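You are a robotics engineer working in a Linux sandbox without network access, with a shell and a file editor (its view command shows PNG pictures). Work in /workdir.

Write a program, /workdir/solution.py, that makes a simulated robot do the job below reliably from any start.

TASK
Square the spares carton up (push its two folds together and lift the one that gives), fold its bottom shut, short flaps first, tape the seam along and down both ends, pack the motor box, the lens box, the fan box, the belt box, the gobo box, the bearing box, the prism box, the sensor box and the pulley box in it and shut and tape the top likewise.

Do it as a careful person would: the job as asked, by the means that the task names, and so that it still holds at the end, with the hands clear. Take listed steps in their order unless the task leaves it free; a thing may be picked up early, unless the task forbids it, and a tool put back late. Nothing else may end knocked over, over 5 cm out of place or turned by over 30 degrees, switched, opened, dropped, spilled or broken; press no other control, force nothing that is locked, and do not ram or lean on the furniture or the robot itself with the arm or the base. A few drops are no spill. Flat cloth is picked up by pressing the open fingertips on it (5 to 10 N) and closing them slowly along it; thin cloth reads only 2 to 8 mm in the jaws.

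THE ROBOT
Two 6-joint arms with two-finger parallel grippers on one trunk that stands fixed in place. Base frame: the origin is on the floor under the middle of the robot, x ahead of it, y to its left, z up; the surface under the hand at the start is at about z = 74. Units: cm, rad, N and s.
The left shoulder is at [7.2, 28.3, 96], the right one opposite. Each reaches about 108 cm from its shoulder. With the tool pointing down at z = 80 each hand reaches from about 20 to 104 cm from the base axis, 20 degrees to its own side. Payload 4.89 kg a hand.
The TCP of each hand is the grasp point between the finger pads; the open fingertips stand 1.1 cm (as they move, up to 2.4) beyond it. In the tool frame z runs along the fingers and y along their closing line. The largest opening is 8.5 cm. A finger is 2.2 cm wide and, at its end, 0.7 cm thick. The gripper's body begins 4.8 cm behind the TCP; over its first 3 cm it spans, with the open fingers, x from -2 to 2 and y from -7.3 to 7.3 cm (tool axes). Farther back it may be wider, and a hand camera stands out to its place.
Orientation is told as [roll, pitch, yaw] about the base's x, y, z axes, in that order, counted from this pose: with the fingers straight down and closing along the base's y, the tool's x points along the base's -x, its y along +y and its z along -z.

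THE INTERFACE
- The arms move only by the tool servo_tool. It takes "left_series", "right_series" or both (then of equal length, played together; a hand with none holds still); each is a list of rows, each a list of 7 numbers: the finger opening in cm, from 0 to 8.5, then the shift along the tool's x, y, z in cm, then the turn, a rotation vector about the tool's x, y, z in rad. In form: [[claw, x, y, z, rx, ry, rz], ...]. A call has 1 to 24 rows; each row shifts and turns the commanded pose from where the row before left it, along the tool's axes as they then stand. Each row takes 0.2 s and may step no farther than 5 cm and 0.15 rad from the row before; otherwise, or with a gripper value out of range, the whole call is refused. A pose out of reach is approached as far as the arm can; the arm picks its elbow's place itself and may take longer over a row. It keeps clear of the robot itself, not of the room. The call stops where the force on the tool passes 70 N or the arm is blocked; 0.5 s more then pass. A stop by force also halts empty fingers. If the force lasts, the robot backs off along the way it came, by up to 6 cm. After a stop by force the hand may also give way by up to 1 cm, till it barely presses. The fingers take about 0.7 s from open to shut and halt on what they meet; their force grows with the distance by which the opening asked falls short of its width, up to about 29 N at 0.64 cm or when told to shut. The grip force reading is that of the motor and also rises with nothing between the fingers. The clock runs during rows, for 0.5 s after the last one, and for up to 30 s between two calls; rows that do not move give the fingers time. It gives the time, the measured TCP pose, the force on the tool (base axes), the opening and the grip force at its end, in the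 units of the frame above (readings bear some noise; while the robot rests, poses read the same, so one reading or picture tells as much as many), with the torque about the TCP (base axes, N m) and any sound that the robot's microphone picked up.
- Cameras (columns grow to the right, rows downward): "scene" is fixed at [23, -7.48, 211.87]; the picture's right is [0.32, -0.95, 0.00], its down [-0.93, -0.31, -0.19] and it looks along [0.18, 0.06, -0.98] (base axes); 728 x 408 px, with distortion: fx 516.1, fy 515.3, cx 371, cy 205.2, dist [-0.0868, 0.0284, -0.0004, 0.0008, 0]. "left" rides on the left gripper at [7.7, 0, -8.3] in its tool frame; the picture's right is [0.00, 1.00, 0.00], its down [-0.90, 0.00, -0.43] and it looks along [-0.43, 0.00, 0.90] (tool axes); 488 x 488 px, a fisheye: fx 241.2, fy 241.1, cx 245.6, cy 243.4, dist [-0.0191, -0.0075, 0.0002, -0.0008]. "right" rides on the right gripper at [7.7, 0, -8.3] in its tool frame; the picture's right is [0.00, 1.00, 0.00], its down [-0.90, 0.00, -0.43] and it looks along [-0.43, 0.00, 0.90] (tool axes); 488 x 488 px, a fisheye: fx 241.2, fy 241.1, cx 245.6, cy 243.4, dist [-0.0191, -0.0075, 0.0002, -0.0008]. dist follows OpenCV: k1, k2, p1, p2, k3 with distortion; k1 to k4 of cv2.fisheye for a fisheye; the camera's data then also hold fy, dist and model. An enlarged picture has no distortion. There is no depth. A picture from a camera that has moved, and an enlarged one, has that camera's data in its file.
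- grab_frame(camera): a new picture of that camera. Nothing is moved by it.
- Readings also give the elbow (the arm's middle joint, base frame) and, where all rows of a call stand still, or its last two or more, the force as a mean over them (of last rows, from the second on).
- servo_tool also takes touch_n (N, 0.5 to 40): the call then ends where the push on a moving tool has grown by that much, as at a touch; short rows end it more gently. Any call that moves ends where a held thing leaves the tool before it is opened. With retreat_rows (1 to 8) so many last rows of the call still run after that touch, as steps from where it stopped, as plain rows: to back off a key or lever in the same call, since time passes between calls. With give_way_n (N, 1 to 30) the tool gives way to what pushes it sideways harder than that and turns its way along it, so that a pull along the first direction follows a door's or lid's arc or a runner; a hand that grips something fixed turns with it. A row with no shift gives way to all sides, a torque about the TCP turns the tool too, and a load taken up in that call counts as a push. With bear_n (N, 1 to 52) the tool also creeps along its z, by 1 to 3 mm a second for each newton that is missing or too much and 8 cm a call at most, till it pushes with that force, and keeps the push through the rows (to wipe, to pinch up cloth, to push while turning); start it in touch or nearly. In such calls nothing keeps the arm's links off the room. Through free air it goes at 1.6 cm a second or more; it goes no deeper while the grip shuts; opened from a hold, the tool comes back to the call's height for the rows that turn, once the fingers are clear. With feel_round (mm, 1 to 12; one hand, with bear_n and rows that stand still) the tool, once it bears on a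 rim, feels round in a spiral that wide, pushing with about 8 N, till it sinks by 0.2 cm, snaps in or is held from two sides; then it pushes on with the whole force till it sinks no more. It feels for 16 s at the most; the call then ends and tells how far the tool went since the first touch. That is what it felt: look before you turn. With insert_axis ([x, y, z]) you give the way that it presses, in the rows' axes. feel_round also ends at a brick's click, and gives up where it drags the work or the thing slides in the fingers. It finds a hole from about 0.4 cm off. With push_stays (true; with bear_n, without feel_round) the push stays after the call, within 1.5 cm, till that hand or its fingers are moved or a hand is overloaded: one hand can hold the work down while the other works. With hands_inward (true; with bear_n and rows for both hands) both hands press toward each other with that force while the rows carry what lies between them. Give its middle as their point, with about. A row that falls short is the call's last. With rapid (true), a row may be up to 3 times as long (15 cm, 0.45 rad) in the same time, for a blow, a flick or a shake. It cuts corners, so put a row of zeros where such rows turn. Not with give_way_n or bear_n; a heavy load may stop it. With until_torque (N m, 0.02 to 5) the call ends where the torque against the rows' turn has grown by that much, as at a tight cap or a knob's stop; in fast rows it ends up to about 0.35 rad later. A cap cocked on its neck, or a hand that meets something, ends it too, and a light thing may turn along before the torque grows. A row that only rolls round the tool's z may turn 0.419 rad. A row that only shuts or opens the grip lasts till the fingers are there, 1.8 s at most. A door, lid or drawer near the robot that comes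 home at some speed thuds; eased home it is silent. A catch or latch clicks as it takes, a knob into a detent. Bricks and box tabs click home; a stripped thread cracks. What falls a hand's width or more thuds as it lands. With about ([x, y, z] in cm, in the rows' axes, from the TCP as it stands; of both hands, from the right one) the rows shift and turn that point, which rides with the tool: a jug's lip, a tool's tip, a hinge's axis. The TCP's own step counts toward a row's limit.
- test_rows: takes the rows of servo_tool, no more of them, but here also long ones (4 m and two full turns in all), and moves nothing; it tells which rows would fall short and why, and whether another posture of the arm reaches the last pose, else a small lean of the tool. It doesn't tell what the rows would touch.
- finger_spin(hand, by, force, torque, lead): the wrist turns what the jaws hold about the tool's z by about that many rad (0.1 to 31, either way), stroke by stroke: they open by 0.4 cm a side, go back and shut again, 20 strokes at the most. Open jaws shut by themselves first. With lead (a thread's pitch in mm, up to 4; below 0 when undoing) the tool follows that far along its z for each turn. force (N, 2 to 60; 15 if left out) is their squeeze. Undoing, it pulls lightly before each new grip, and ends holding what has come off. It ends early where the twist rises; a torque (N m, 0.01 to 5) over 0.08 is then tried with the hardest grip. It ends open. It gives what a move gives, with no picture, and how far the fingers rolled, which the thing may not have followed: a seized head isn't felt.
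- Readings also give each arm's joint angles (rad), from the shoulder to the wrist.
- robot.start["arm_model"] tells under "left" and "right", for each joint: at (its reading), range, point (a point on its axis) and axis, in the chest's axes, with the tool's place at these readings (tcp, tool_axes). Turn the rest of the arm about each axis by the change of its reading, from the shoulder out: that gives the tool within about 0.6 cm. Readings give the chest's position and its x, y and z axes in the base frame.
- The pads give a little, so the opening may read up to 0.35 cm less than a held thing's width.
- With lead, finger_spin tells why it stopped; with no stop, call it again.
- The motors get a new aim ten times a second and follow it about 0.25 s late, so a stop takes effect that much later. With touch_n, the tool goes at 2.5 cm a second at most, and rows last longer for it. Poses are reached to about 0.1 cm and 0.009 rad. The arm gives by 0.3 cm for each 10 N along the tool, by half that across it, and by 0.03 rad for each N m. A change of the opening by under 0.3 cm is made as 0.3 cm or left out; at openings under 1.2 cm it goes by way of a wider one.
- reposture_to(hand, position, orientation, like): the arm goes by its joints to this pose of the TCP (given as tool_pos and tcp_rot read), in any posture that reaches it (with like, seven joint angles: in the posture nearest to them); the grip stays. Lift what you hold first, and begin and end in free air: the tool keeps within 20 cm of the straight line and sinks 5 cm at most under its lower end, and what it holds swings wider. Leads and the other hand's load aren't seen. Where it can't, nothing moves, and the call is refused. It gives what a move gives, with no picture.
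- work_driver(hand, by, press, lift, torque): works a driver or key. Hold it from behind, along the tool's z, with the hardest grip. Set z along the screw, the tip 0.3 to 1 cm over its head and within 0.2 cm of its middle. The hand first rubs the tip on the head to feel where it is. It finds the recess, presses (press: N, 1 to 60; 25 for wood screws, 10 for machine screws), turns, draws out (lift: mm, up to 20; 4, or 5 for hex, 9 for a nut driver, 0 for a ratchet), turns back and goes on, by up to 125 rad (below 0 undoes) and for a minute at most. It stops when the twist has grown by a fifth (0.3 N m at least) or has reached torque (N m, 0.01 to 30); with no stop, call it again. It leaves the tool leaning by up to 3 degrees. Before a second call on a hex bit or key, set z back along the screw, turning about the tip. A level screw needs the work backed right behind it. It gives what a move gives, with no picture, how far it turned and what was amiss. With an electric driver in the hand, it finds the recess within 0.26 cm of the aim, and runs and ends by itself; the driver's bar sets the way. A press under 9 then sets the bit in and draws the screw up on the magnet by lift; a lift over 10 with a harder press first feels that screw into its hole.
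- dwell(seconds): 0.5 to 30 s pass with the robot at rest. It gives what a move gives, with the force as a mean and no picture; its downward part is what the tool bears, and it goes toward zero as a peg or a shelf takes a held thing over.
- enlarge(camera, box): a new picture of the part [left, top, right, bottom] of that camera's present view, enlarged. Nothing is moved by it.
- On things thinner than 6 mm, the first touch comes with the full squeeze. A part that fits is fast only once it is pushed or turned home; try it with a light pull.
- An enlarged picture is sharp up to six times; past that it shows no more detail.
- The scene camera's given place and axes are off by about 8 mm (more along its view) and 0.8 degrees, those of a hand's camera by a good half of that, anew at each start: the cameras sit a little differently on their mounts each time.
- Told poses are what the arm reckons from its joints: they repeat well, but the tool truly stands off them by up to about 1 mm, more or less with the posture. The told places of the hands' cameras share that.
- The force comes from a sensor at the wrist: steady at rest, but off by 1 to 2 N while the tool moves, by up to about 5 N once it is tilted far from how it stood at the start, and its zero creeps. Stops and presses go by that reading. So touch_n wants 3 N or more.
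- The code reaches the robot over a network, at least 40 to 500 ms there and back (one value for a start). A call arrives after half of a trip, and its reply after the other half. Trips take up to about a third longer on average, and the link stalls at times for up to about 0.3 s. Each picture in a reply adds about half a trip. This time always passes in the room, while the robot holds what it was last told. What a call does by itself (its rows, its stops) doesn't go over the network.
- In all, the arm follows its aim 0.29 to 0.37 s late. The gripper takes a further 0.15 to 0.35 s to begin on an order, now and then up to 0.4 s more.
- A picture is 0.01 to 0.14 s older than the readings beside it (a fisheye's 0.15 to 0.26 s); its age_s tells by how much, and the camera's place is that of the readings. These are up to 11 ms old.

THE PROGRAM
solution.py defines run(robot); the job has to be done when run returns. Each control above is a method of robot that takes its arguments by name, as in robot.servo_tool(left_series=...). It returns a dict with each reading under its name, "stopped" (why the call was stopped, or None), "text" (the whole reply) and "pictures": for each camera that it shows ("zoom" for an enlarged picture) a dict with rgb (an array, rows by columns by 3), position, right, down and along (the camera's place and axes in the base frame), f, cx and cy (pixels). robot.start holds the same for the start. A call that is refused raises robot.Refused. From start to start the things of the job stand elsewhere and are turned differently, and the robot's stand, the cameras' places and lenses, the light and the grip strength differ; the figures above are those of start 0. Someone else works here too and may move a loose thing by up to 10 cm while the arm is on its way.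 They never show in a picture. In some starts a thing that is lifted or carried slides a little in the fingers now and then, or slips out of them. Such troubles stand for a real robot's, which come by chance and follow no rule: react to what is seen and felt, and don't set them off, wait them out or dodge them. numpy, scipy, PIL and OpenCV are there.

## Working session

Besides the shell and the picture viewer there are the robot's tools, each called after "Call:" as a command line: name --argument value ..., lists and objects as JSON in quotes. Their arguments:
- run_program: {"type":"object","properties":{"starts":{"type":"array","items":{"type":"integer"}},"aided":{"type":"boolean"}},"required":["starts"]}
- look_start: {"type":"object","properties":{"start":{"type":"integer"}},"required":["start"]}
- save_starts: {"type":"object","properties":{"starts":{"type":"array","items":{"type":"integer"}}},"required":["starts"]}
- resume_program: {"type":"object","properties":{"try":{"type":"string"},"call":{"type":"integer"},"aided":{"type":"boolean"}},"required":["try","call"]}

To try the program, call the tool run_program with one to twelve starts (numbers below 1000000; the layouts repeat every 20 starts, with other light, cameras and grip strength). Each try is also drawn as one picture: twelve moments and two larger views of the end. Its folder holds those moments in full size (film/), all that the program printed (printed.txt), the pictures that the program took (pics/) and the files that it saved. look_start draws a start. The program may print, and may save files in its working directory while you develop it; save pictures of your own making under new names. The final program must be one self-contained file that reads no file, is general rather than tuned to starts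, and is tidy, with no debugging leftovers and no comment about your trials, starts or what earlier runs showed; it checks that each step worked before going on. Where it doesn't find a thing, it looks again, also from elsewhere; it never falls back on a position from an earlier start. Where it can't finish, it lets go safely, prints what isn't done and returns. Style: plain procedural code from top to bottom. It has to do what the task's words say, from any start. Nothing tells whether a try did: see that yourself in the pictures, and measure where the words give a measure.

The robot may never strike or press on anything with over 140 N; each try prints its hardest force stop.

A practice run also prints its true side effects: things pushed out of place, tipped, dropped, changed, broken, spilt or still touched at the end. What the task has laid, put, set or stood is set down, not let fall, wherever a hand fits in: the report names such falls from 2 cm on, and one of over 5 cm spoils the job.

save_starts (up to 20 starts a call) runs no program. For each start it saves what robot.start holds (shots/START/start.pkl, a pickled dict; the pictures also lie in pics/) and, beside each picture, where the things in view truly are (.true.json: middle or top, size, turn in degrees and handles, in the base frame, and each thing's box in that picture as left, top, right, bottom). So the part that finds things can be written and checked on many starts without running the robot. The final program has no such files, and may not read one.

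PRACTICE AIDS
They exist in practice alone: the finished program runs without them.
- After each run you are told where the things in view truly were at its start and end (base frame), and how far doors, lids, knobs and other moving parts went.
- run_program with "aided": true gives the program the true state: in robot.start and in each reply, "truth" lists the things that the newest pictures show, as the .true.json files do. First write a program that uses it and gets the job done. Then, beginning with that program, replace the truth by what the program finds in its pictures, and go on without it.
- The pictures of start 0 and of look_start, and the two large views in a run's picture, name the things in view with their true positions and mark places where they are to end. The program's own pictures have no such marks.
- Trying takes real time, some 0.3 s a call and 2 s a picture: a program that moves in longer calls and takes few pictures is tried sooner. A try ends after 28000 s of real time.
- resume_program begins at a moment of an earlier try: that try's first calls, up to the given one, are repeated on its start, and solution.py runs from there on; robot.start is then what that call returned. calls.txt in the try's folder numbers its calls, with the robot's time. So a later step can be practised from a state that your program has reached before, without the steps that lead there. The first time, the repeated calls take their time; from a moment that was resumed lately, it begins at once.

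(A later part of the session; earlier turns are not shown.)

```bash
cd /workdir/dev; cat p3.py
```

```text
# ---------------------------------------------------------------- looking round

SHOULDERS = {'left': vec(7.2, 28.3, 96), 'right': vec(7.2, -28.3, 96)}
HALVES = {'left': vec(52, 14), 'right': vec(52, -42)}
SURVEY = ((0, -10, 48), (-80, -28, 37), (-80, 22, 37), (0, 25, 33), (0, -12, 30), (80, 22, 37), (80, -28, 37))
SEARCH = ((0, -10, 48), (-80, 22, 42), (0, 22, 42), (80, 22, 42))


def raise_hands(height, hands=HANDS):
    """Straight up, to at least that height over the table; at the end of their reach the hands also draw in."""
    for inward in (0, 4, 8):
        goals = {}
        for h in hands:
            p, R = S['aim'][h]
            goals[h] = above(p + inward * unit(SHOULDERS[h] - p), max(height, p[2] - S['table'])), R
        if not move(**goals):
            return
    raise Trouble('the hands could not be raised')


def stand_by(hand):
    """Takes a hand up and out to its own side."""
    raise_hands(30, [hand])
    go(**{hand: (above(vec(48, 24 if hand == 'left' else -54), 30), DOWN)})


def tour(stops, targets):
    """Each hand's pictures of its target from several sides."""
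    raise_hands(32, targets)
    pictures = {h: [] for h in targets}
    for stop in stops:
        move(**{h: viewpoint(above(p, 0), *stop) for h, p in targets.items()})
        for h in targets:
            pictures[h].append(photo(h))
    return pictures


def feel_table(views):
    """Touches the table in the widest bare place."""
    cells = above(MAP_MIDDLE, 0) + MAP
    score = room(table_map(views)[0]) * (np.abs(cells[..., :2] - (50, 14)) < (12, 18)).all(-1)
    spot = cells[np.unravel_index(score.argmax(), score.shape)]
    go(left=[(above(spot, 25), DOWN, 0), (above(spot, 7), DOWN)])
    if not any(move(left=(above(spot, z), DOWN), step=step, touch_n=4) for z, step in ((3.6, 0.3), (1.4, 0.1), (-1, 0.1))):
        raise Trouble('the table was not felt')
    S['table'] = pose('left')[0][2] - tip_reach(0)
    raise_hands(20, ['left'])


def survey():
    """Calibrates the hands' cameras, feels the table and finds the things on it."""
    pictures = tour(SURVEY, HALVES)
    for h, middle in HALVES.items():
        S['mount'][h] = mount_error(pictures[h], above(middle, 1))[0]
        outer = level_grid(above(middle + (0, 8 if h == 'left' else -20), 0), 16, 1)
        first = pictures[h][0]
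        S['tone'][h] = np.median(tones(sample(first['rgb'], project(first, outer))), axis=(0, 1))
    views = [prepared(pictures[h][i], h) for i in range(len(SURVEY)) for h in HANDS]
    feel_table(views)
    S['carton'] = find_flat(views, vec(50, -20, -60), 24, 90)
    if S['carton'] is None:
        look_at_flat(vec(50, -20, -60), 24, 90)
    S['gun'] = find_gun(views[1::2], vec(54, -55, 0), 20, 60)
    if S['gun'] is None:
        S['gun'] = look_at_gun(vec(54, -55, 0), 20, 60)
    if S['gun'] is None:
        raise Trouble('the tape gun was not found')
    hidden = under(S['carton'], FLAT_LENGTH + 1, TUBE + 1)
    S['boxes'] = find_boxes(views, list(BOXES), hidden)
    S['floor'] = table_map(views)[0] | hidden
    if len(S['boxes']) < len(BOXES):
        search_boxes(list(BOXES), hidden)
    for at, size in S['boxes'].values():
        S['floor'] |= under(at, size[0] + 3, size[1] + 3)


def search_boxes(names, hidden):
    """Looks over the table again for the named boxes."""
    for middle in (HALVES['left'], vec(45, 24), vec(56, 4)):
        views = [prepared(p, 'left') for p in tour(SEARCH, {'left': middle})['left']]
        found = find_boxes(views, names, hidden)
        S['boxes'].update(found)
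        if len(found) == len(names):
            break
    return found


def pair_of_views(middle, attempt, hands=HANDS):
    """Two views of a point, which differ with the attempt: one by each hand, or both by the right one."""
    raise_hands(32, hands)
    lean, distance, swing = ((30, 40, 0), (35, 46, 25), (25, 50, -25))[attempt]
    if hands == HANDS:
        move(left=viewpoint(middle, swing - 80, lean, distance), right=viewpoint(middle, swing + 80, lean, distance))
        return [view(h) for h in HANDS]
    views = []
    for yaw in (125, 70):
        move(right=viewpoint(middle, yaw + swing / 2, lean + 5, distance))
        views.append(view('right'))
    return views


def look_at_flat(guess, reach=12, swing=40):
    for attempt in range(3):
        at = find_flat(pair_of_views(above(guess, 0), attempt), guess, reach, swing)
        if at is not None:
            S['carton'] = at
            return at
    raise Trouble('the flat carton was not found')


def look_at_carton(shapes, hands=HANDS):
    """Finds the carton near where it was and tells which of the shapes fits it best."""
    for attempt in range(3):
        views = pair_of_views(above(S['carton'], shapes[0][..., 2].max() / 2), attempt, hands)
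        fits = [fit_block(views, corners, S['carton'], 12, 30) for corners in shapes]
        best = int(np.argmax([score for _, score in fits]))
        if fits[best][1] > 0.5:
            S['carton'] = fits[best][0]
            return best
    raise Trouble('the carton was not found as it should stand')


def look_at_gun(guess, reach=12, swing=40):
    raise_hands(26, ['right'])
    for distance in (34, 44, 52):
        views = []
        for yaw, lean in ((70, 15), (0, 0)):
            move(right=viewpoint(above(guess, 3) - 4 * axes(guess[2])[0], guess[2] + yaw, lean, distance))
            views.append(view('right'))
        at = find_gun(views, guess, reach, swing)
        if at is not None:
            return at
    return None


# ---------------------------------------------------------------- handling the boxes

SEAM, ROLLING = -55, -87                 # the carton's heading while it is worked on, and while it is rolled over


def tilted(yaw, tilt):
    return leaning(-axes(yaw)[0], tilt)


def holding(base, yaw, tilt, width):
    """The hand's pose on a box whose underside's middle is at `base`."""
    R = tilted(yaw, tilt)
    return base + UP * (0.5 + 1.1 * abs(R[2, 0])) - R[:, 2] * (tip_reach(width) - 0.5) + UP * 0.5, R


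def grasps(name, carton, tilt, heading=SEAM):
    """The ways to take a box, best first: heading, width between the jaws, opening.

    A good way has room for the fingers, keeps the camera and the wrist over bare table and has not failed just now."""
    at, size = S['boxes'][name]
    others = [(a, *s[:2]) for n, (a, s) in S['boxes'].items() if n != name] + [carton]
    ways = []
    for quarter in range(4):
        yaw, width = SEAM + wrap(at[2] + 90 * quarter - SEAM), size[1 - quarter % 2]
        tips = placed([(x, y * (width / 2 + 0.5), 0) for x in (-1.3, 0, 1.3) for y in (-1, 1)], (at[0], at[1], yaw))
        clear = min([distance_to(tips, *o).min() for o in others] + [9])
        hand = above(at, 2) + vec(LENS, (0, 0, -20)) @ tilted(yaw, tilt).T
        cost = (8 * max(2 - clear, 0) + 0.6 * max(6 - room_at(S['floor'], hand).min(), 0) + (wrap(yaw - heading) / 90) ** 2
                + 2 * sum(abs(wrap(yaw - missed)) < 45 for missed in S['missed']))
        ways.append((cost, yaw, width, width + np.clip(2 * (clear - 0.7), 1.0, 2.6)))
    return [way[1:] for way in sorted(ways) if abs(way[1] - SEAM) < 140]


def look_at_box(name):
    """Updates a box's pose from right above it; False if it is not there."""
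    at, size = S['boxes'][name]
    for yaw, lean in ((SEAM, 0), (0, 15)):
        move(left=viewpoint(above(at, size[2]), yaw, lean, 29))
        views = [view('left')]
        box = fit_box(views, name, at, 1.6)
        box = box and fit_box(views, name, box[0], 1.6)
        if box and is_box(views, name, *box):
            S['boxes'][name] = box
            return True
    return False


def locate(name, hidden):
    """Looks for a box where it was, and then all over the table."""
    if name in S['boxes'] and look_at_box(name):
        return True
    return name in search_boxes([n for n in BOXES if n not in S['packed']], hidden) and look_at_box(name)


def pick(name, tilt, ways):
    """Takes a box off the table with the left hand; returns its heading and its width in the jaws, or None."""
    for yaw, width, opening in ways:
        p, R = holding(above(S['boxes'][name][0], 0), yaw, tilt, width)
        if not move(left=[(p + UP * 19, R, opening), (p + UP * 4.5, R)]):
            if not move(left=(p, R), step=0.5, touch_n=6):
                grip('left', 0)
                if abs(gap('left') - width) < 0.6 and not move(left=shifted('left', UP * 4.6), step=1.5):
                    S['missed'] = []
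                    return yaw, width
            S['missed'].append(yaw)
            let_go(width)
            return None
        raise_hands(24, ['left'])
    return None


def lower(base, yaw, tilt, width, floor=0.0):
    """Lowers the held box till it stands, at `base` or deeper; returns the height of its underside."""
    p, R = holding(base, yaw, tilt, width)
    depth = base[2] - S['table'] - floor
    for z, step, touch in ((0.6, 0.5, 6), (-1.2, 0.1, 3), (-1.3 - depth, 0.25, 4)):
        if move(left=(p + UP * z, R), step=step, touch_n=touch):
            break
    return floor + depth + pose('left')[0][2] - p[2]


def let_go(width):
    grip('left', width + 1.3)
    go(left=shifted('left', UP * 4.5), step=1.5)
    raise_hands(24, ['left'])


def move_box(name, busy, carton, tilt=0, heading=SEAM):
    """Sets a box down at a free place on the left, outside the busy cells."""
    held = pick(name, tilt, grasps(name, carton, tilt, heading))
    if not held:
        return
    (yaw, width), (at, size) = held, S['boxes'][name]
    cells = above(MAP_MIDDLE, 0) + MAP
    handy = (np.abs(cells[..., :2] - (52, 22)) < (17, 18)).all(-1)
    free = S['floor'].copy()
    for other, (a, s) in S['boxes'].items():
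        free &= ~under(a, *s[:2]) | (other == name)
    fits = np.minimum(room(free), 6.0) * handy * (room(~busy) > 3.6)
    spot = cells[np.unravel_index((fits - 0.01 * np.linalg.norm(cells - above(at, 0), axis=-1)).argmax(), fits.shape)]
    if tilt:
        raise_hands(24, ['left'])
        move(left=holding(spot + UP * 21, SEAM, tilt, width))
    move(left=holding(spot + UP * 4.6, SEAM, tilt, width), step=3)
    if gap('left') > width - 1:
        lower(spot, SEAM, tilt, width)
        S['boxes'][name] = (vec(spot[0], spot[1], at[2] + SEAM - yaw), size)
    let_go(width)


def clear_space(busy):
    """Moves the boxes that stand in the busy cells out of the way."""
    flat = (S['carton'], FLAT_LENGTH + 1, TUBE + 1)
    for _ in range(2 * len(BOXES)):
        inside = [n for n, (at, size) in S['boxes'].items() if (under(at, *size[:2]) & busy).any()]
        if not inside:
            return
        name = max(inside, key=lambda n: S['boxes'][n][0][1])
        if locate(name, under(*flat)):
            move_box(name, busy, flat)
    raise Trouble('the boxes could not be moved out of the way')


# ---------------------------------------------------------------- squaring and turning the carton

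def distance_to_gun(points):
    local = own_frame(points, S['gun'])
    parts = [distance_to(points, (*placed([middle], S['gun'])[0, :2], S['gun'][2]), *size)
             for middle, size in (((-8.7, -1.6, 0), (13.4, 2.4)), ((11.5, -3.5, 0), (8, 5.6)))]
    return np.min(parts + [np.linalg.norm(local[..., :2] - HUB[:2], axis=-1) - 5.6], axis=0)


def squeeze(along):
    """The force with which the hands press toward each other."""
    return (force('right') - force('left')) @ along / 2


def close_in(poses, half, along, newtons):
    """Brings the hands together till they squeeze with that force; returns half their distance."""
    idle = squeeze(along)
    for _ in range(6):
        move(**poses(half), step=0.35)
        excess = squeeze(along) - idle - newtons
        if abs(excess) < 2.5:
            return half
        half += np.clip(excess / 32, -0.35, 0.35)
    return None


def slide_flat(goal):
    """Takes the flat carton by two opposite edges and slides it toward a pose."""
    at = S['carton']
    turn = wrap(goal[2] - at[2])
    quarter = min(range(4), key=lambda k: abs(wrap(at[2] + 90 * k + 90 + np.clip(turn / 2, -15, 15))))
    heading = wrap(at[2] + 90 * quarter)
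    turn = np.clip(heading + turn, -138, -50) - heading
    wide = (FLAT_LENGTH, TUBE)[quarter % 2] / 2 + 2.1

    def fingers(middle, turned, half, height, offset):
        along, across = axes(heading + turned)
        p = above(middle, height + tip_reach(0)) + across * offset
        return {'left': (p - along * half, down(heading + turned), 0),
                'right': (p + along * half, down(heading + turned + 180), 0)}

    offsets = sorted(range(-10, 11), key=lambda o: 0.1 * abs(o) - min(distance_to_gun(fingers(at, 0, wide, 0, o)['right'][0]), 4))
    offset = next((o for o in offsets if in_reach(*[fingers(at, 0, wide, z, o) for z in (14, -0.5)])), None)
    if offset is None:
        raise Trouble('the flat carton lies out of reach')
    go(**fingers(at, 0, wide, 14, offset))
    go(**fingers(at, 0, wide, 6, offset))
    if not move(**fingers(at, 0, wide, 0.42, offset), step=0.5, touch_n=5):
        half = close_in(lambda h: fingers(at, 0, h, 0.42, offset), wide - 1.1, axes(heading)[0], 8)
        if half:
            swivel = goal - (min(abs(turn) / 4, 5), 0, 0)
            stops = [fingers(swivel, turn * t, half, 0.42, offset) for t in np.linspace(0, 1, 9)]
            stops += [fingers(goal, turn, h, 0.42, offset) for h in (half, wide)]
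            if not move(**{h: [stop[h] for stop in stops] for h in HANDS}, step=1.2, turn=0.06):
                at = vec(goal[0], goal[1], at[2] + turn)
    look_at_flat(at, 16)


def make_room():
    """Brings the flat carton to where both hands can work it, with nothing near."""
    goal = vec(50, -14.5, -82)
    while distance_to_gun(above(goal, 0) - (3, 0, 0)) < 25.5:
        goal[1] += 0.5
    S['bench'] = goal - (0, 0.5, 0)
    stand_by('right')
    clear_space(MAP_MIDDLE[1] + MAP[..., 1] < goal[1] + 25.5)
    look_at_flat(S['carton'])
    for _ in range(6):
        if np.linalg.norm((S['carton'] - goal)[:2]) < 2.5 and abs(wrap(S['carton'][2] - goal[2])) < 5:
            return
        slide_flat(goal)
    raise Trouble('the flat carton could not be brought to the middle')


def push_folds(newtons, height):
    """Pushes the flat carton's folds together, lifts the right one and leads it well past square.

    The right hand's outer fingertip pushes at that height; its inner one later caps the fold."""
    yaw = S['carton'][2]
    along, across = axes(yaw)
    origin = above(S['carton'], 0) - along * (FLAT_LENGTH / 2 + 1)
    straddling = rot(across, 10) @ down(yaw + 90)

    def stop(s, z, tilt=0):
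        R = rot(across, -tilt)
        return origin + along * s + UP * z + R @ (2.4 * UP - 1.1 * along), R @ down(yaw), 0

    def pusher(s, z):
        return origin + along * s + UP * z + straddling @ vec(0, 4.25, -1.1), straddling, 8.5

    def raised(deg):
        c, s = np.cos(np.radians(deg)), np.sin(np.radians(deg))
        z = WIDTH * s + np.interp(deg, [20, 40, 90, 105, 115], [height - 0.52, -0.28, -0.28, -0.48, -0.78])
        x = np.interp(deg, [40, 80], [WIDTH * c + CARD * s, ((z - CARD) * c + CARD) / s])
        x -= np.interp(deg, [10, 20, 40, 90, 110], [yielded, 0.55 * yielded, 0.8, 0.4, 0.3])
        tilt, low = (np.interp(deg, [40, 70, 90, 110], values) for values in ([0, 15, 30, 48], [0.15, 0.75, 2.2, 5.0]))
        wall = np.interp(deg, [40, 70], [-CARD * s, ((low - CARD) * c - CARD) / s])
        return stop(wall, low, tilt), pusher(LENGTH + x, z)

    def lift(*angles):
        left, right = zip(*map(raised, angles))
        return move(left=list(left), right=list(right), step=0.5, turn=0.06)

    start = FLAT_LENGTH + 2.4
    go(left=[stop(0, z) for z in (14, 2)], right=[pusher(start, z) for z in (14, 2)])
    if move(left=stop(0, 0.15), right=pusher(start, height), step=0.3, touch_n=6):
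        return
    if not move(right=pusher(FLAT_LENGTH - 2, height), step=0.25, touch_n=10):
        return
    for _ in range(5):
        missing = newtons - force('right') @ along
        if missing > 3:
            move(right=shifted('right', -along * min(1.2, missing / 17)), step=0.4)
    yielded = (pusher(FLAT_LENGTH, height)[0] - S['aim']['right'][0]) @ along
    if yielded > 4.5 or lift(5, 10) or lift(15, 20, 30) or force('right') @ along > 27:
        move(right=[pusher(FLAT_LENGTH - 0.5, 2), pusher(start, 1)], step=0.5)
        return
    lift(*range(40, 111, 10))
    go(left=[shifted('left', -along * 3 + UP * 2), shifted('left', -along * 12 + UP * 12)])
    move(right=[raised(deg)[1] for deg in (*range(115, 131, 5), 134, *range(130, 64, -5))], step=0.9)
    go(right=shifted('right', along * 2 + UP * 6))


def lying(deg):
    """The corners of the tube on its side, with its short walls raised by an angle."""
    corners = block(LENGTH + 2 * CARD, TUBE, 0, (WIDTH + 2 * CARD) * np.sin(np.radians(deg)))
    corners[..., 0] += WIDTH / 2 * np.cos(np.radians(deg)) * vec(-1, 1)
    return corners


def square_up():
    for newtons, height in ((42, 0.6), (50, 0.75), (55, 0.45), (55, 0.6)):
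        push_folds(newtons, height)
        if look_at_carton([lying(deg) for deg in (70, 82, 58, 40, 20, 4)]) < 3:
            return
    raise Trouble('the carton could not be squared up')


def clamping(middle, yaw, half, spin):
    """Both hands' poses with their fingertips on the carton's end walls."""
    along = axes(yaw)[0]
    poses = {}
    for hand, out in zip(HANDS, (-along, along)):
        R = rot(along, spin) @ leaning(out, 45)
        poses[hand] = (middle + out * half + R @ vec(1.1, 0, -2.0), R, 6.0)
    return poses


def turn_carton(stance, new_height, heading):
    """Clamps the carton by its end walls and stands it on the bench place at a heading.

    Where the height of the walls' middle is to change, it is rolled a quarter turn away from the robot.
    Returns the numbers of quarter turns that it may have made."""
    corners, height, offset = stance
    yaw, spin, wide = S['carton'][2], 45 * (new_height != height), corners[..., 0].max() + 2.3
    middle = above(S['carton'], height) + axes(yaw)[1] * offset
    go(**clamping(above(middle, 27), yaw, wide, spin))
    half, rolled = None, [0]
    if not move(**clamping(middle, yaw, wide, spin), step=2):
        half = close_in(lambda h: clamping(middle, yaw, h, spin), 10.9, axes(yaw)[0], 14)
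    if half:
        high = 16.5 if spin else height + 1
        states = [(middle, yaw, half, spin), (above(middle, high), yaw, half, spin),
                  (above(S['bench'], high), heading, half, -spin), (above(S['bench'], new_height + 1), heading, half, -spin)]
        poses = [clamping(*[a + (b - a) * t for a, b in zip(start, end)])
                 for start, end in zip(states, states[1:]) for t in (0.25, 0.5, 0.75, 1)]
        stopped = move(**{h: [p[h] for p in poses] for h in HANDS}, step=1.5, turn=0.08)
        if spin:
            rolled = [1] if not stopped and squeeze(axes(heading)[0]) > 6 else [0, 1]
        middle, yaw, spin = above(S['bench'], new_height - 1), heading, -spin
        move(**clamping(middle, yaw, half, spin), step=0.15, touch_n=4)
        S['carton'] = vec(middle[0], middle[1], yaw)
    middle[2] += S['aim']['left'][0][2] - clamping(middle, yaw, wide, spin)['left'][0][2]
    move(**clamping(middle, yaw, wide, spin), step=0.6)
    go(**clamping(above(middle, 27), yaw, wide, spin))
    go(**clamping(above(middle, 32), yaw, wide, 0))
    return rolled


def stand_carton(*stances):
    """Rolls the carton from the first of some stances through to the last and heads it for the work."""
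    now = 0
    for _ in range(3 * len(stances) + 1):
        last = now == len(stances) - 1
        heading = SEAM if last else ROLLING
        astray = np.linalg.norm((S['carton'] - S['bench'])[:2]) - stances[now][2]
        ready = abs(S['carton'][2] - heading) < (4 if last else 12) and astray < (2 if last else 9.5)
        if ready and last:
            return
        rolled = turn_carton(stances[now], stances[now + ready][1], heading)
        now += rolled[look_at_carton([stances[now + k][0] for k in rolled])]
    raise Trouble('the carton could not be turned')
```

```bash
cd /workdir/dev; cat p4.py
```

```text
# ---------------------------------------------------------------- folding the flaps

def on_carton(s, w, z):
    """A point along the seam, across it and over the shut flaps' surface."""
    along, across = axes(S['carton'][2])
    return above(S['carton'], S['top'] + z) + along * s + across * w


def on_flap(out, deg, radius, aside, R, opening):
    """The hand's pose that has a fingertip on the outside of the flap facing `out`, folded by an angle."""
    along, across = axes(S['carton'][2])
    if abs(out @ along) > 0.5:
        hinge = on_carton(0, aside, -0.68) + out * (LENGTH + CARD) / 2
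    else:
        hinge = on_carton(aside, 0, -0.25) + out * (WIDTH + CARD) / 2
    c, s = np.cos(np.radians(deg)), np.sin(np.radians(deg))
    normal = out * c + UP * s
    thickness = np.abs(normal @ R[:, :2]) @ (1.1, 0.35 if opening else 0.7)
    tip = hinge + (UP * c - out * s) * radius + normal * (CARD / 2 + thickness)
    return tip - R[:, 2] * tip_reach(opening) - out * (opening / 2 + 0.35) * bool(opening), R, opening


def press(hand, newtons):
    """Lowers a hand till it bears on the flaps with that force; returns how high its fingertips are over them."""
    for _ in range(5):
        missing = newtons - force(hand)[2]
        if abs(missing) < 3 or gap(hand) > S['opening'][hand] + 0.6:
            break
        move(**{hand: shifted(hand, -UP * np.clip(missing / 30, -0.6, 0.6))}, step=0.4)
    p, R = pose(hand)
    return (p + R[:, 2] * tip_reach(gap(hand)) - on_carton(0, 0, 0))[2] - 1.1 * abs(R[2, 0])


def holding_down(s, w, z):
    """The left hand's pose with a fingertip on each long flap."""
    return on_carton(s, w, z + tip_reach(7)), down(S['carton'][2]), 7.0


def lifted(way, by):
    return (way[0] + UP * by, *way[1:])


def fold_short_flaps():
    """Folds both short flaps at once and leaves the left hand's open fingers holding them; tells whether it feels them."""
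    yaw = S['carton'][2]
    along = axes(yaw)[0]

    def left(deg):
        return on_flap(-along, deg, np.interp(deg, [45, 90], [5.5, 6.57]), 2.3, down(yaw - 90), 8.5)

    def right(deg):
        return on_flap(along, deg, np.interp(deg, [45, 80], [5.5, 3.6]), 2.3, leaning(along, 45), 0)

    go(left=lifted(left(-20), 8), right=lifted(right(-20), 8))
    if move(left=left(-20), right=right(-20), step=2):
        return False
    idle = force('left')[2]
    stopped = move(left=[left(a) for a in (0, 15, 30, 45, 55, 60, 66, 78, 94)],
                   right=[right(a) for a in (0, 15, 30, 45, 55, 70, 85, 94, 94)], step=0.8)
    go(right=shifted('right', along * 4 + UP * 4), step=2.5)
    return not stopped and force('left')[2] - idle > 1.5


def fold_long_flaps():
    """Folds the long flaps and leaves the left hand holding both; tells whether they lie flat."""
    yaw = S['carton'][2]
    along, across = axes(yaw)
    angles = (-5, 5, 15, 25, 35, 45, 60, 75, 90)

    def near(deg):
        return on_flap(-across, deg, np.interp(deg, [-5, 45, 90], [7.3, 6.5, 5.2]), 4, leaning(axes(yaw - 30)[0], 45), 0)

    def far(deg):
        return on_flap(across, deg, np.interp(deg, [-5, 45, 90], [6.8, 6.0, 3.82]), -7, down(yaw), 7.0)

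    go(right=[(on_carton(15, -9, 9), leaning(along, 45), 0), lifted(near(-20), 3), near(-20)], step=2.5)
    move(right=[near(a) for a in angles], step=0.8)
    heights = [press('right', 22)]
    go(left=[shifted('left', UP * 10), lifted(far(-20), 5), far(-20)], step=2.5)
    move(left=[far(a) for a in angles], step=0.8)
    heights.append(press('left', 26))
    go(right=shifted('right', along * 5 + UP * 10))
    return max(heights) < 0.8


# ---------------------------------------------------------------- taping

END = OUTER[0] / 2                       # the end walls' place along the seam
HANDLE = vec(-4.5, -1.6, 2.6)            # where the jaws take the gun
ROLLER = vec(14.15, -5.05, 2.9)
NOSE = vec(18.8, -3.38, 0.08)            # from the TCP to the roller while the gun hangs in the jaws
FULL_SLIDE = 11.0                        # how far the gun can slide before it leaves the jaws
CARRYING = (-0.92, 0.55, 0, 1.48, 0.46, 0.78, -0.35)   # the right arm's posture at the gun's place
TAPING = (-0.51, 0.12, 0, 2.14, 0.69, -0.45, 0.26)     # and at the carton


def gun_pose(roller, yaw, pitch, roll=90, slid=0.0, tipped=0.0):
    """The right hand's pose for the roller's place, with the gun's nose pitched down by an angle."""
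    R = rot(UP, yaw) @ rot((0, 1, 0), pitch) @ rot((1, 0, 0), roll)
    return roller - R @ (NOSE + (slid, 0, 0)), R @ rot((0, 1, 0), -tipped) @ DOWN


def gun_at(s, z, pitch):
    return gun_pose(on_carton(s, 0, z), S['carton'][2], pitch, 90, *S['slide'])


def has_gun():
    return abs(gap('right') - 2.1) < 0.4


def see_slide():
    """Measures how far the gun has slid and tipped in the jaws since it was gripped."""
    if not has_gun():
        return
    handle = handle_in_jaws()
    if handle is None:
        S['slide'] = FULL_SLIDE, 0
        return
    (back, up), (first_back, first_up) = handle, S['handle']
    level, radius = np.median(first_up), np.maximum(np.hypot(back, up), 2.5)
    tipped = np.degrees(np.median(np.arctan2(up, back) - np.arcsin(np.clip(level / radius, -1, 1))))
    slid = np.hypot(first_back[0], first_up[0]) - radius[0]
    if abs(tipped) < 35 and slid > -3:
        S['slide'] = slid, tipped


def rearing(at):
    """The poses that rear the gun up from where it lies while its nose stays on the table."""
    roller, poses = placed([ROLLER], at)[0], []
    for t in np.linspace(0, 1, 13):
        level = np.cos(np.radians(55 * t)) * np.cos(np.radians(90 * t))
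        height = ROLLER[2] * level + 1.2 * np.sqrt(1 - level ** 2) - 0.3
        poses.append(gun_pose(above(roller, height), at[2] * (1 - t) - 8 * t, 55 * t, 90 * t, *S['slide']))
    return poses


def gun_stations():
    """The gun's poses on either side of the wrist's turn, by the arm's postures there."""
    height = 12 + max(S['slide'][0], 0)
    return {CARRYING: gun_pose(above(vec(58, -56), height), -8, 70),
            TAPING: gun_pose(above(on_carton(15, 0, 0), height), S['carton'][2], 105)}


def swing(start, end):
    """Takes the gun from one station to the other by the joints, which turns the wrist over."""
    see_slide()
    go(right=gun_stations()[start])
    p, R = gun_stations()[end]
    angles = Rotation.from_matrix(R @ DOWN).as_euler('xyz')
    for _ in range(8):
        try:
            call('reposture_to', hand='right', position=p.tolist(), orientation=angles.tolist(), like=list(end))
        except S['robot'].Refused:
            continue
        S['aim']['right'] = pose('right')
        if np.linalg.norm(pose('right')[0] - p) < 1:
            see_slide()
            return
    raise Trouble('the right arm could not turn its wrist over')


def take_gun():
    """Takes the gun by its handle and rears it up; tells whether the hand has it."""
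    for attempt in range(4):
        at = look_at_gun(S['gun'])
        if at is None:
            break
        if attempt == 0:
            S['gun'] = at
        p, R = placed([HANDLE], at)[0], down(at[2])
        go(right=[(p + UP * 16, R, 6), (p + UP * 5, R)])
        if not move(right=(p, R), step=0.5, touch_n=6):
            grip('right', 0)
            S.update(handle=handle_in_jaws(), slide=(0, 0))
            if has_gun() and S['handle'] and not move(right=rearing(at)[1:], turn=0.08):
                go(right=[shifted('right', UP * 4), gun_stations()[CARRYING]])
                if has_gun():
                    return True
        grip('right', 6)
    return False


def release_gun():
    grip('right', 5.5)
    move(right=shifted('right', -S['aim']['right'][1][:, 2] * 7), step=1.5)


def put_gun_back():
    """Lays the gun down as it lay."""
    poses = [lifted(way, 0.7) for way in rearing(S['gun'])[::-1]]
    if not move(right=lifted(poses[0], 6)):
        move(right=poses, step=1.5, turn=0.08)
        move(right=shifted('right', -UP * 1.2), step=0.1, touch_n=4)
    release_gun()


def lay_hanging_gun(start, end, lean):
    """Lands the hanging gun on its nose, draws the handle back and down and at last leans it over."""
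    along, across = axes(S['gun'][2])

    def hand(up):
        return rot(along, np.interp(up, [0.1, 0.6], [lean, 0])) @ rot(across, np.interp(up, [0.6, 1], [0, -20])) @ down(S['gun'][2])

    move(right=(above(start, 32), hand(1)), step=2)
    move(right=(above(start, 24), hand(1)), step=0.25, touch_n=3)
    span = pose('right')[0] - end
    if gap('right') > 1.7:
        move(right=[(end + span * up ** vec(1.7, 1.7, 1), hand(up)) for up in np.linspace(1, 0, 11)], step=1.0, turn=0.08, touch_n=40)


def carry_gun_home(middle, yaw, pitch, rolled):
    """Lifts the fallen gun by its handle's end and lays it down in its place, rolled toward its right side."""
    p = middle + rot(UP, yaw) @ rot((0, 1, 0), pitch) @ vec(-2.4, 0, 0) + UP * 1.6
    lean, aside, height = {0: (0, -1.6, 4.8), 90: (-45, -1.6, 6.5), 180: (80, 3, 8.8), -90: (45, 1.9, 7.6)}[rolled]
    start, end = placed([(10.5, aside, 48 if p[1] > S['carton'][1] - 15 else 36), (-12.5, aside, height)], S['gun'])
    bearing = np.degrees(np.arctan2(*(p - SHOULDERS['right'])[1::-1]))
    yaw = bearing + np.clip(wrap(yaw - bearing), -170, 170)
    near = SHOULDERS['right'] + (p - SHOULDERS['right']) * min(82 / np.linalg.norm((p - SHOULDERS['right'])[:2]), 1)
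    if move(right=[(above(near, 32), down(yaw * t), 6) for t in (0, 0.5, 1)] + [(p + UP * 12, down(yaw))]):
        return
    move(right=(p, down(yaw)), step=0.5, touch_n=6)
    grip('right', 0)
    if 1.7 < gap('right') < 3.9:
        for t in (0, 0.5, 1):
            move(right=(start + (1 - t) * (near - start) * (1, 1, 0), down(yaw + (S['gun'][2] - yaw) * t)), step=2, turn=0.1)
        lay_hanging_gun(start, end, lean)
    release_gun()


def fetch_gun():
    """Checks that the gun lies in its place; if not, searches the table for it and brings it back."""
    for _ in range(5):
        at = look_at_gun(S['gun'])
        if at is not None and np.linalg.norm((at - S['gun']) / (4.5, 4.5, 30)) < 1:
            return
        pictures = tour(SEARCH, {'left': vec(44, 6), 'right': vec(58, -46)})
        found = find_fallen_gun([prepared(p, h) for h in HANDS for p in pictures[h]])
        if found is None:
            break
        stand_by('left')
        carry_gun_home(*found)
    print('The tape gun slipped and is not back in its place.')


def give(pitch):
    """How far the gun gives in the jaws for each newton, in the seam's plane: more across its handle."""
    c, s = np.cos(np.radians(pitch)), np.sin(np.radians(pitch))
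    return 0.025 * np.outer((-c, s), (-c, s)) + 0.13 * np.outer((s, c), (s, c))


def roll(points, normal, newtons):
    """Rolls through (s, z, pitch) points of a face of the carton, keeping up a push; returns the last push."""
    normal = vec(*normal)
    for s, z, pitch in points:
        sag = give(pitch) @ normal
        move(right=gun_at(*vec(s, z) + normal * S['face'] - newtons * sag, pitch), step=1.0, turn=0.08)
        if not has_gun():
            raise Trouble('the tape gun slipped out of the jaws')
        felt = force('right') - S['idle']
        push = vec(felt @ axes(S['carton'][2])[0], felt[2]) @ normal
        S['face'] += np.clip(0.7 * (push - newtons) * (sag @ normal), -0.25, 0.4)
    return push


def land(s, z, pitch, normal, newtons):
    """Feels the roller onto a face of the carton."""
    for settle in (see_slide, rest):
        if S['slide'][0] == FULL_SLIDE:
            raise Trouble('the tape gun slid too far in the jaws')
        go(right=gun_at(*vec(s, z) + 2.8 * vec(*normal), pitch), step=1.0, turn=0.08)
        settle()
    S['idle'] = force('right')
    for S['face'] in np.arange(2.1, -1.5, -0.3):
        if roll([(s, z, pitch)], normal, newtons) > 0.6 * newtons:
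            return
    raise Trouble('the roller did not meet the carton')


def tape_right_end():
    """Starts the tape low on the right end wall and leads it over the edge."""
    start = min(5.4, S['top'] / 2 - 0.3)
    if force('left')[2] < 10:
        press('left', 16)
    land(END, -start, 110, (1, 0), 5.5)
    roll([(END, z, 110) for z in (-start, *np.linspace(-start, 0.6, 10))], (1, 0), 5.5)
    go(right=[gun_at(11.7, 1.9, 105), gun_at(10.8, 2.2, 75)], step=1, turn=0.08)
    land(10.6, 0, 70, (0, 1), 7)
    roll([(s, 0, 70) for s in (10.4, 10, 9, 8)], (0, 1), 9)


def tape_along():
    """Rolls along the seam while the left hand changes over to the taped end.

    A carton that stands on its open flaps leans under that hand and springs back as it lets go."""
    go(left=[holding_down(-7, 0, 7), holding_down(-7, 18, 11)])
    S['carton'] = S['carton'] - axes(S['carton'][2])[1] * 0.08 * (S['top'] - BOTH_ENDS_SHUT)
    roll([(s, 0, 66) for s in (6.5, 4.5, 2, -0.5, -3, -5.5, -8, -9.5)], (0, 1), 9)
    roll([(-10, 0, pitch) for pitch in (50, 30)], (0, 1), 5)
    go(left=[holding_down(6, 16, 11), holding_down(6, 0, 7)])
    go(left=holding_down(6, 0, 1), step=2)
    move(left=holding_down(6, 0, -0.4), step=0.5)
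    press('left', 28)
    roll([(s, 0, 30) for s in (-11, -11.8)], (0, 1), 5)


def tape_left_end():
    """Rolls down the left end wall while tape is heard paying out, and tips the blade in till it snaps."""
    go(right=[gun_at(-13.1, 0.8, 30), gun_at(-13.4, 0.5, 5)], step=0.6)
    land(-END, -1, 5, (-1, 0), 5)
    rips = []
    for depth in np.arange(1.3, 5.7, 0.35):
        S['heard'] = ''
        roll([(-END, -depth, np.interp(depth, [3, 6], [5, 15]))], (-1, 0), 5)
        if 'rip' in S['heard'] and depth > 1.5:
            rips.append(depth)
        if rips and rips[-1] > max(rips[0] + 1.3, 3.6):
            break
    for pitch in (25, 35, 44, 48, 52, 56, 60):
        S['heard'] = ''
        roll([(-END, -depth - 0.15, pitch)], (-1, 0), 4)
        if pitch > 40 and 'snap' in S['heard']:
            break
    go(right=gun_at(-14.5, -depth, 44), step=1.5)


def tape_seam():
    """Tapes up the right end, along the seam and down the left end, and takes the gun away again."""
    along, across = axes(S['carton'][2])
    swing(CARRYING, TAPING)
    try:
        tape_right_end()
        tape_along()
        tape_left_end()
    except Trouble as why:
        print('The taping was broken off because %s.' % why)
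    go(left=[shifted('left', UP * 7), shifted('left', UP * 11 + across * 16), holding_down(-7, 22, 11)])
    see_slide()
    p, R = S['aim']['right']
    s = (p + R @ DOWN @ (NOSE + (S['slide'][0], 0, 0)) - on_carton(0, 0, 0)) @ along
    go(right=[shifted('right', along * np.sign(s) * 1.5), gun_at(s + np.sign(s) * 1.5, 5, np.interp(s, [-16, 15], [60, 90]))], step=2.5)
    go(right=[gun_at(15, 5, 90), gun_stations()[TAPING]])
    swing(TAPING, CARRYING)


def is_taped():
    """Whether orange tape shows all along the seam and down both ends."""
    move(left=viewpoint(on_carton(-END, 0, -4), -75, 55, 24), right=viewpoint(on_carton(END, 0, -4), 95, 55, 24))
    spots = [(s, 0) for s in range(-10, 11, 2)] + [(s, -z) for s in (-END, END) for z in (1, 2, 3, 4)]
    points = np.array([[on_carton(s, w, z) for w in (-1.3, 0, 1.3, -5, 5)] for s, z in spots])
    contrast = []
    for hand, hidden_end in zip(HANDS, (END, -END)):
        v = view(hand)
        orange = tones(sample(v['smooth'], project(v, points))) @ (1, -1)
        contrast.append((np.median(orange[:, :3], axis=1) - orange[:, 3:].mean(1)) * [s != hidden_end for s, _ in spots])
    raise_hands(32)
    return np.max(contrast, axis=0).min() > 0.12


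def seal(stance, top):
    """Shuts and tapes the upper end of the standing carton, whose flaps will lie at that height."""
    S['top'] = top
    shut = block(*OUTER, 0, top)
    for _ in range(3):
        stand_carton(stance)
        if fold_short_flaps():
            break
        look_at_carton([stance[0]])
    else:
        raise Trouble('the short flaps could not be folded')
    for _ in range(4):
        if fold_long_flaps():
            look_at_carton([shut], ('right',))
            if take_gun():
                tape_seam()
            if has_gun():
                put_gun_back()
            fetch_gun()
        look_at_carton([shut])
        if is_taped():
            return
    raise Trouble('the seam could not be shut and taped')
```

```bash
cd /workdir/dev; cat p5.py; cat tf.py; wc -l p?.py
```

```text
# ---------------------------------------------------------------- packing

# The carton's stances: its corners, and the height and sideways offset of its walls' middle.
SQUARED = (lying(70), 7.7, 0)
BOTTOM_UP = (block(*OUTER, 0, TUBE), 12.35, 0)
BOTTOM_SHUT = (block(*OUTER, 0, ONE_END_SHUT), 12.35, 0)
ON_ITS_SIDE = (block(OUTER[0], ONE_END_SHUT, 0, OUTER[1]), 7.85, 3.6)
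UPRIGHT = (block(*OUTER, 0, ONE_END_SHUT), 5.15, 0)

# The hand fits in only over the seam, so the boxes go in three stacks there.
PLACES, LEANS = (-5.1, 0.4, 5.9), (-26, -7, 10)
FLOORS, CEILINGS = (0.9, 0.35, 0.9), (9.3, 9.7, 9.3)
PLAN = (0, 1, 2, 2, 0, 1, 2, 0, 1)


def next_stack(levels):
    """The stack for the next box: as planned, unless the rest would then not fit."""
    done = len(S['packed'])
    heights = vec(*[size[2] for size, _ in BOXES.values()])[done:]
    choices = np.indices([3] * len(heights)).reshape(len(heights), -1).T
    tops = levels + ((choices[..., None] == range(3)) * heights[:, None]).sum(1)
    return choices[(30 * np.maximum(tops - CEILINGS, 0).sum(1) + (choices != PLAN[done:]).sum(1)).argmin(), 0]


def watch_carton():
    """Looks with the right hand whether the open carton still stands where it did, and else finds it anew."""
    lookout = viewpoint(above(S['bench'], 9), 80, 45, 55)
    move(right=lookout)
    at, score = fit_block([view('right')], UPRIGHT[0], S['carton'], 12, 30)
    if score < 0.4 or np.linalg.norm((at - S['carton'])[:2]) > 0.8:
        look_at_carton([UPRIGHT[0]])
        move(right=lookout)


def tip_flat(name, carton):
    """Tips a box that stands on a narrow side onto its broad one."""
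    at, size = S['boxes'][name]
    held = pick(name, 30, [way for way in grasps(name, carton, 30) if way[1] == size[0]])
    if held:
        move(left=holding(above(at, 4.6), held[0], -30, held[1]))
        lower(above(at, 1), held[0], -30, held[1])
        let_go(held[1])


def put_in(name, levels):
    """Tries to set a box on one of the stacks; tells whether it is in the carton."""
    carton = (S['carton'], *OUTER)
    if not locate(name, under(*carton)):
        return S['let fall'] == name
    at, size = S['boxes'][name]
    if distance_to(above(at, 0), *carton) < 12:
        local = own_frame(above(at, 0), S['carton'])[:2]
        x, y = np.clip(local, -vec(*OUTER) / 2, vec(*OUTER) / 2) - local
        move_box(name, distance_to(above(MAP_MIDDLE, 0) + MAP, *carton) < 10, carton, 30, S['carton'][2] + np.degrees(np.arctan2(y, x)))
        return False
    if size != BOXES[name][0]:
        tip_flat(name, carton)
        return False
    k = next_stack(levels)
    held = pick(name, LEANS[k], grasps(name, carton, LEANS[k]))
    if not held:
        return False
    yaw, width = held

    def over_stack(height):
        return above(S['carton'], height) + axes(S['carton'][2])[0] * PLACES[k], S['carton'][2], LEANS[k], width

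    raise_hands(22.5, ['left'])
    if gap('left') > width - 1:
        S['let fall'] = name
        move(left=holding(*over_stack(20)))
        watch_carton()
        move(left=holding(*over_stack(19)))
    if gap('left') < width - 1:
        return False
    levels[k] = lower(*over_stack(levels[k]), FLOORS[k])
    if gap('left') < width - 1 or levels[k] + size[2] < CEILINGS[k] + 0.3:
        levels[k] += size[2]
        let_go(width)
        return True
    go(left=[holding(*over_stack(20))] + [holding(above(at, z), yaw, LEANS[k], width) for z in (20, 4)])
    lower(above(at, 0), yaw, LEANS[k], width)
    let_go(width)
    return False


def pack():
    levels = vec(*FLOORS)
    S['let fall'] = None
    watch_carton()
    for name in BOXES:
        if not any(put_in(name, levels) for _ in range(9)):
            raise Trouble('the %s box could not be packed' % name)
        S['packed'].append(name)
        S['boxes'].pop(name, None)


# ---------------------------------------------------------------- the job

def shut_bottom():
    stand_carton(SQUARED, BOTTOM_UP)
    seal(BOTTOM_UP, ONE_END_SHUT)


def turn_upright():
    stand_carton(BOTTOM_SHUT, ON_ITS_SIDE, UPRIGHT)


def shut_top():
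    look_at_carton([UPRIGHT[0]])
    seal(UPRIGHT, BOTH_ENDS_SHUT)


STEPS = (('finding the things', survey), ('making room', make_room), ('squaring the carton up', square_up),
         ('shutting and taping the bottom', shut_bottom), ('turning the carton upright', turn_upright),
         ('packing the boxes', pack), ('shutting and taping the top', shut_top))


def let_go_safely():
    """Sets down what the hands hold and takes them clear."""
    for hand in HANDS:
        if S['opening'][hand] == 0 and gap(hand) > 1.5:
            move(**{hand: shifted(hand, -UP * 40)}, step=0.4, touch_n=4)
            grip(hand, min(gap(hand) + 2, 8.5))
            move(**{hand: shifted(hand, -S['aim'][hand][1][:, 2] * 7)}, step=1.5)
        move(**{hand: shifted(hand, UP * max(S['table'] + 30 - pose(hand)[0][2], 0))}, step=2)


def run(robot):
    S.update(robot=robot, reading=robot.start, heard='', moved=False, table=74.0, mount={}, tone={}, packed=[], missed=[])
    S.update(aim={h: pose(h) for h in HANDS}, opening={h: 8.5 for h in HANDS})
    for i, (_, step) in enumerate(STEPS):
        try:
            step()
        except Trouble as why:
            print('Stopped because %s. Not done: %s.' % (why, ', '.join(name for name, _ in STEPS[i:])))
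            let_go_safely()
            return
    print('The carton is packed, and taped at the bottom and the top.')
_run = run
def run(robot):
    for t in robot.start.get('truth') or []: D['T'][t['name']] = t
    instrument()
    try: _run(robot); log('END #%d' % D['n'])
    except Exception: log(traceback.format_exc())
  194 p1.py
  415 p2.py
  452 p3.py
  383 p4.py
  141 p5.py
 1585 total
```

```bash
cd /workdir/dev; ./mk.sh p1.py p2.py p3.py p4.py p5.py dbg.py tf.py; mkdir -p bak096; cp p?.py dbg.py bak096/
```

```text
(no output)
```

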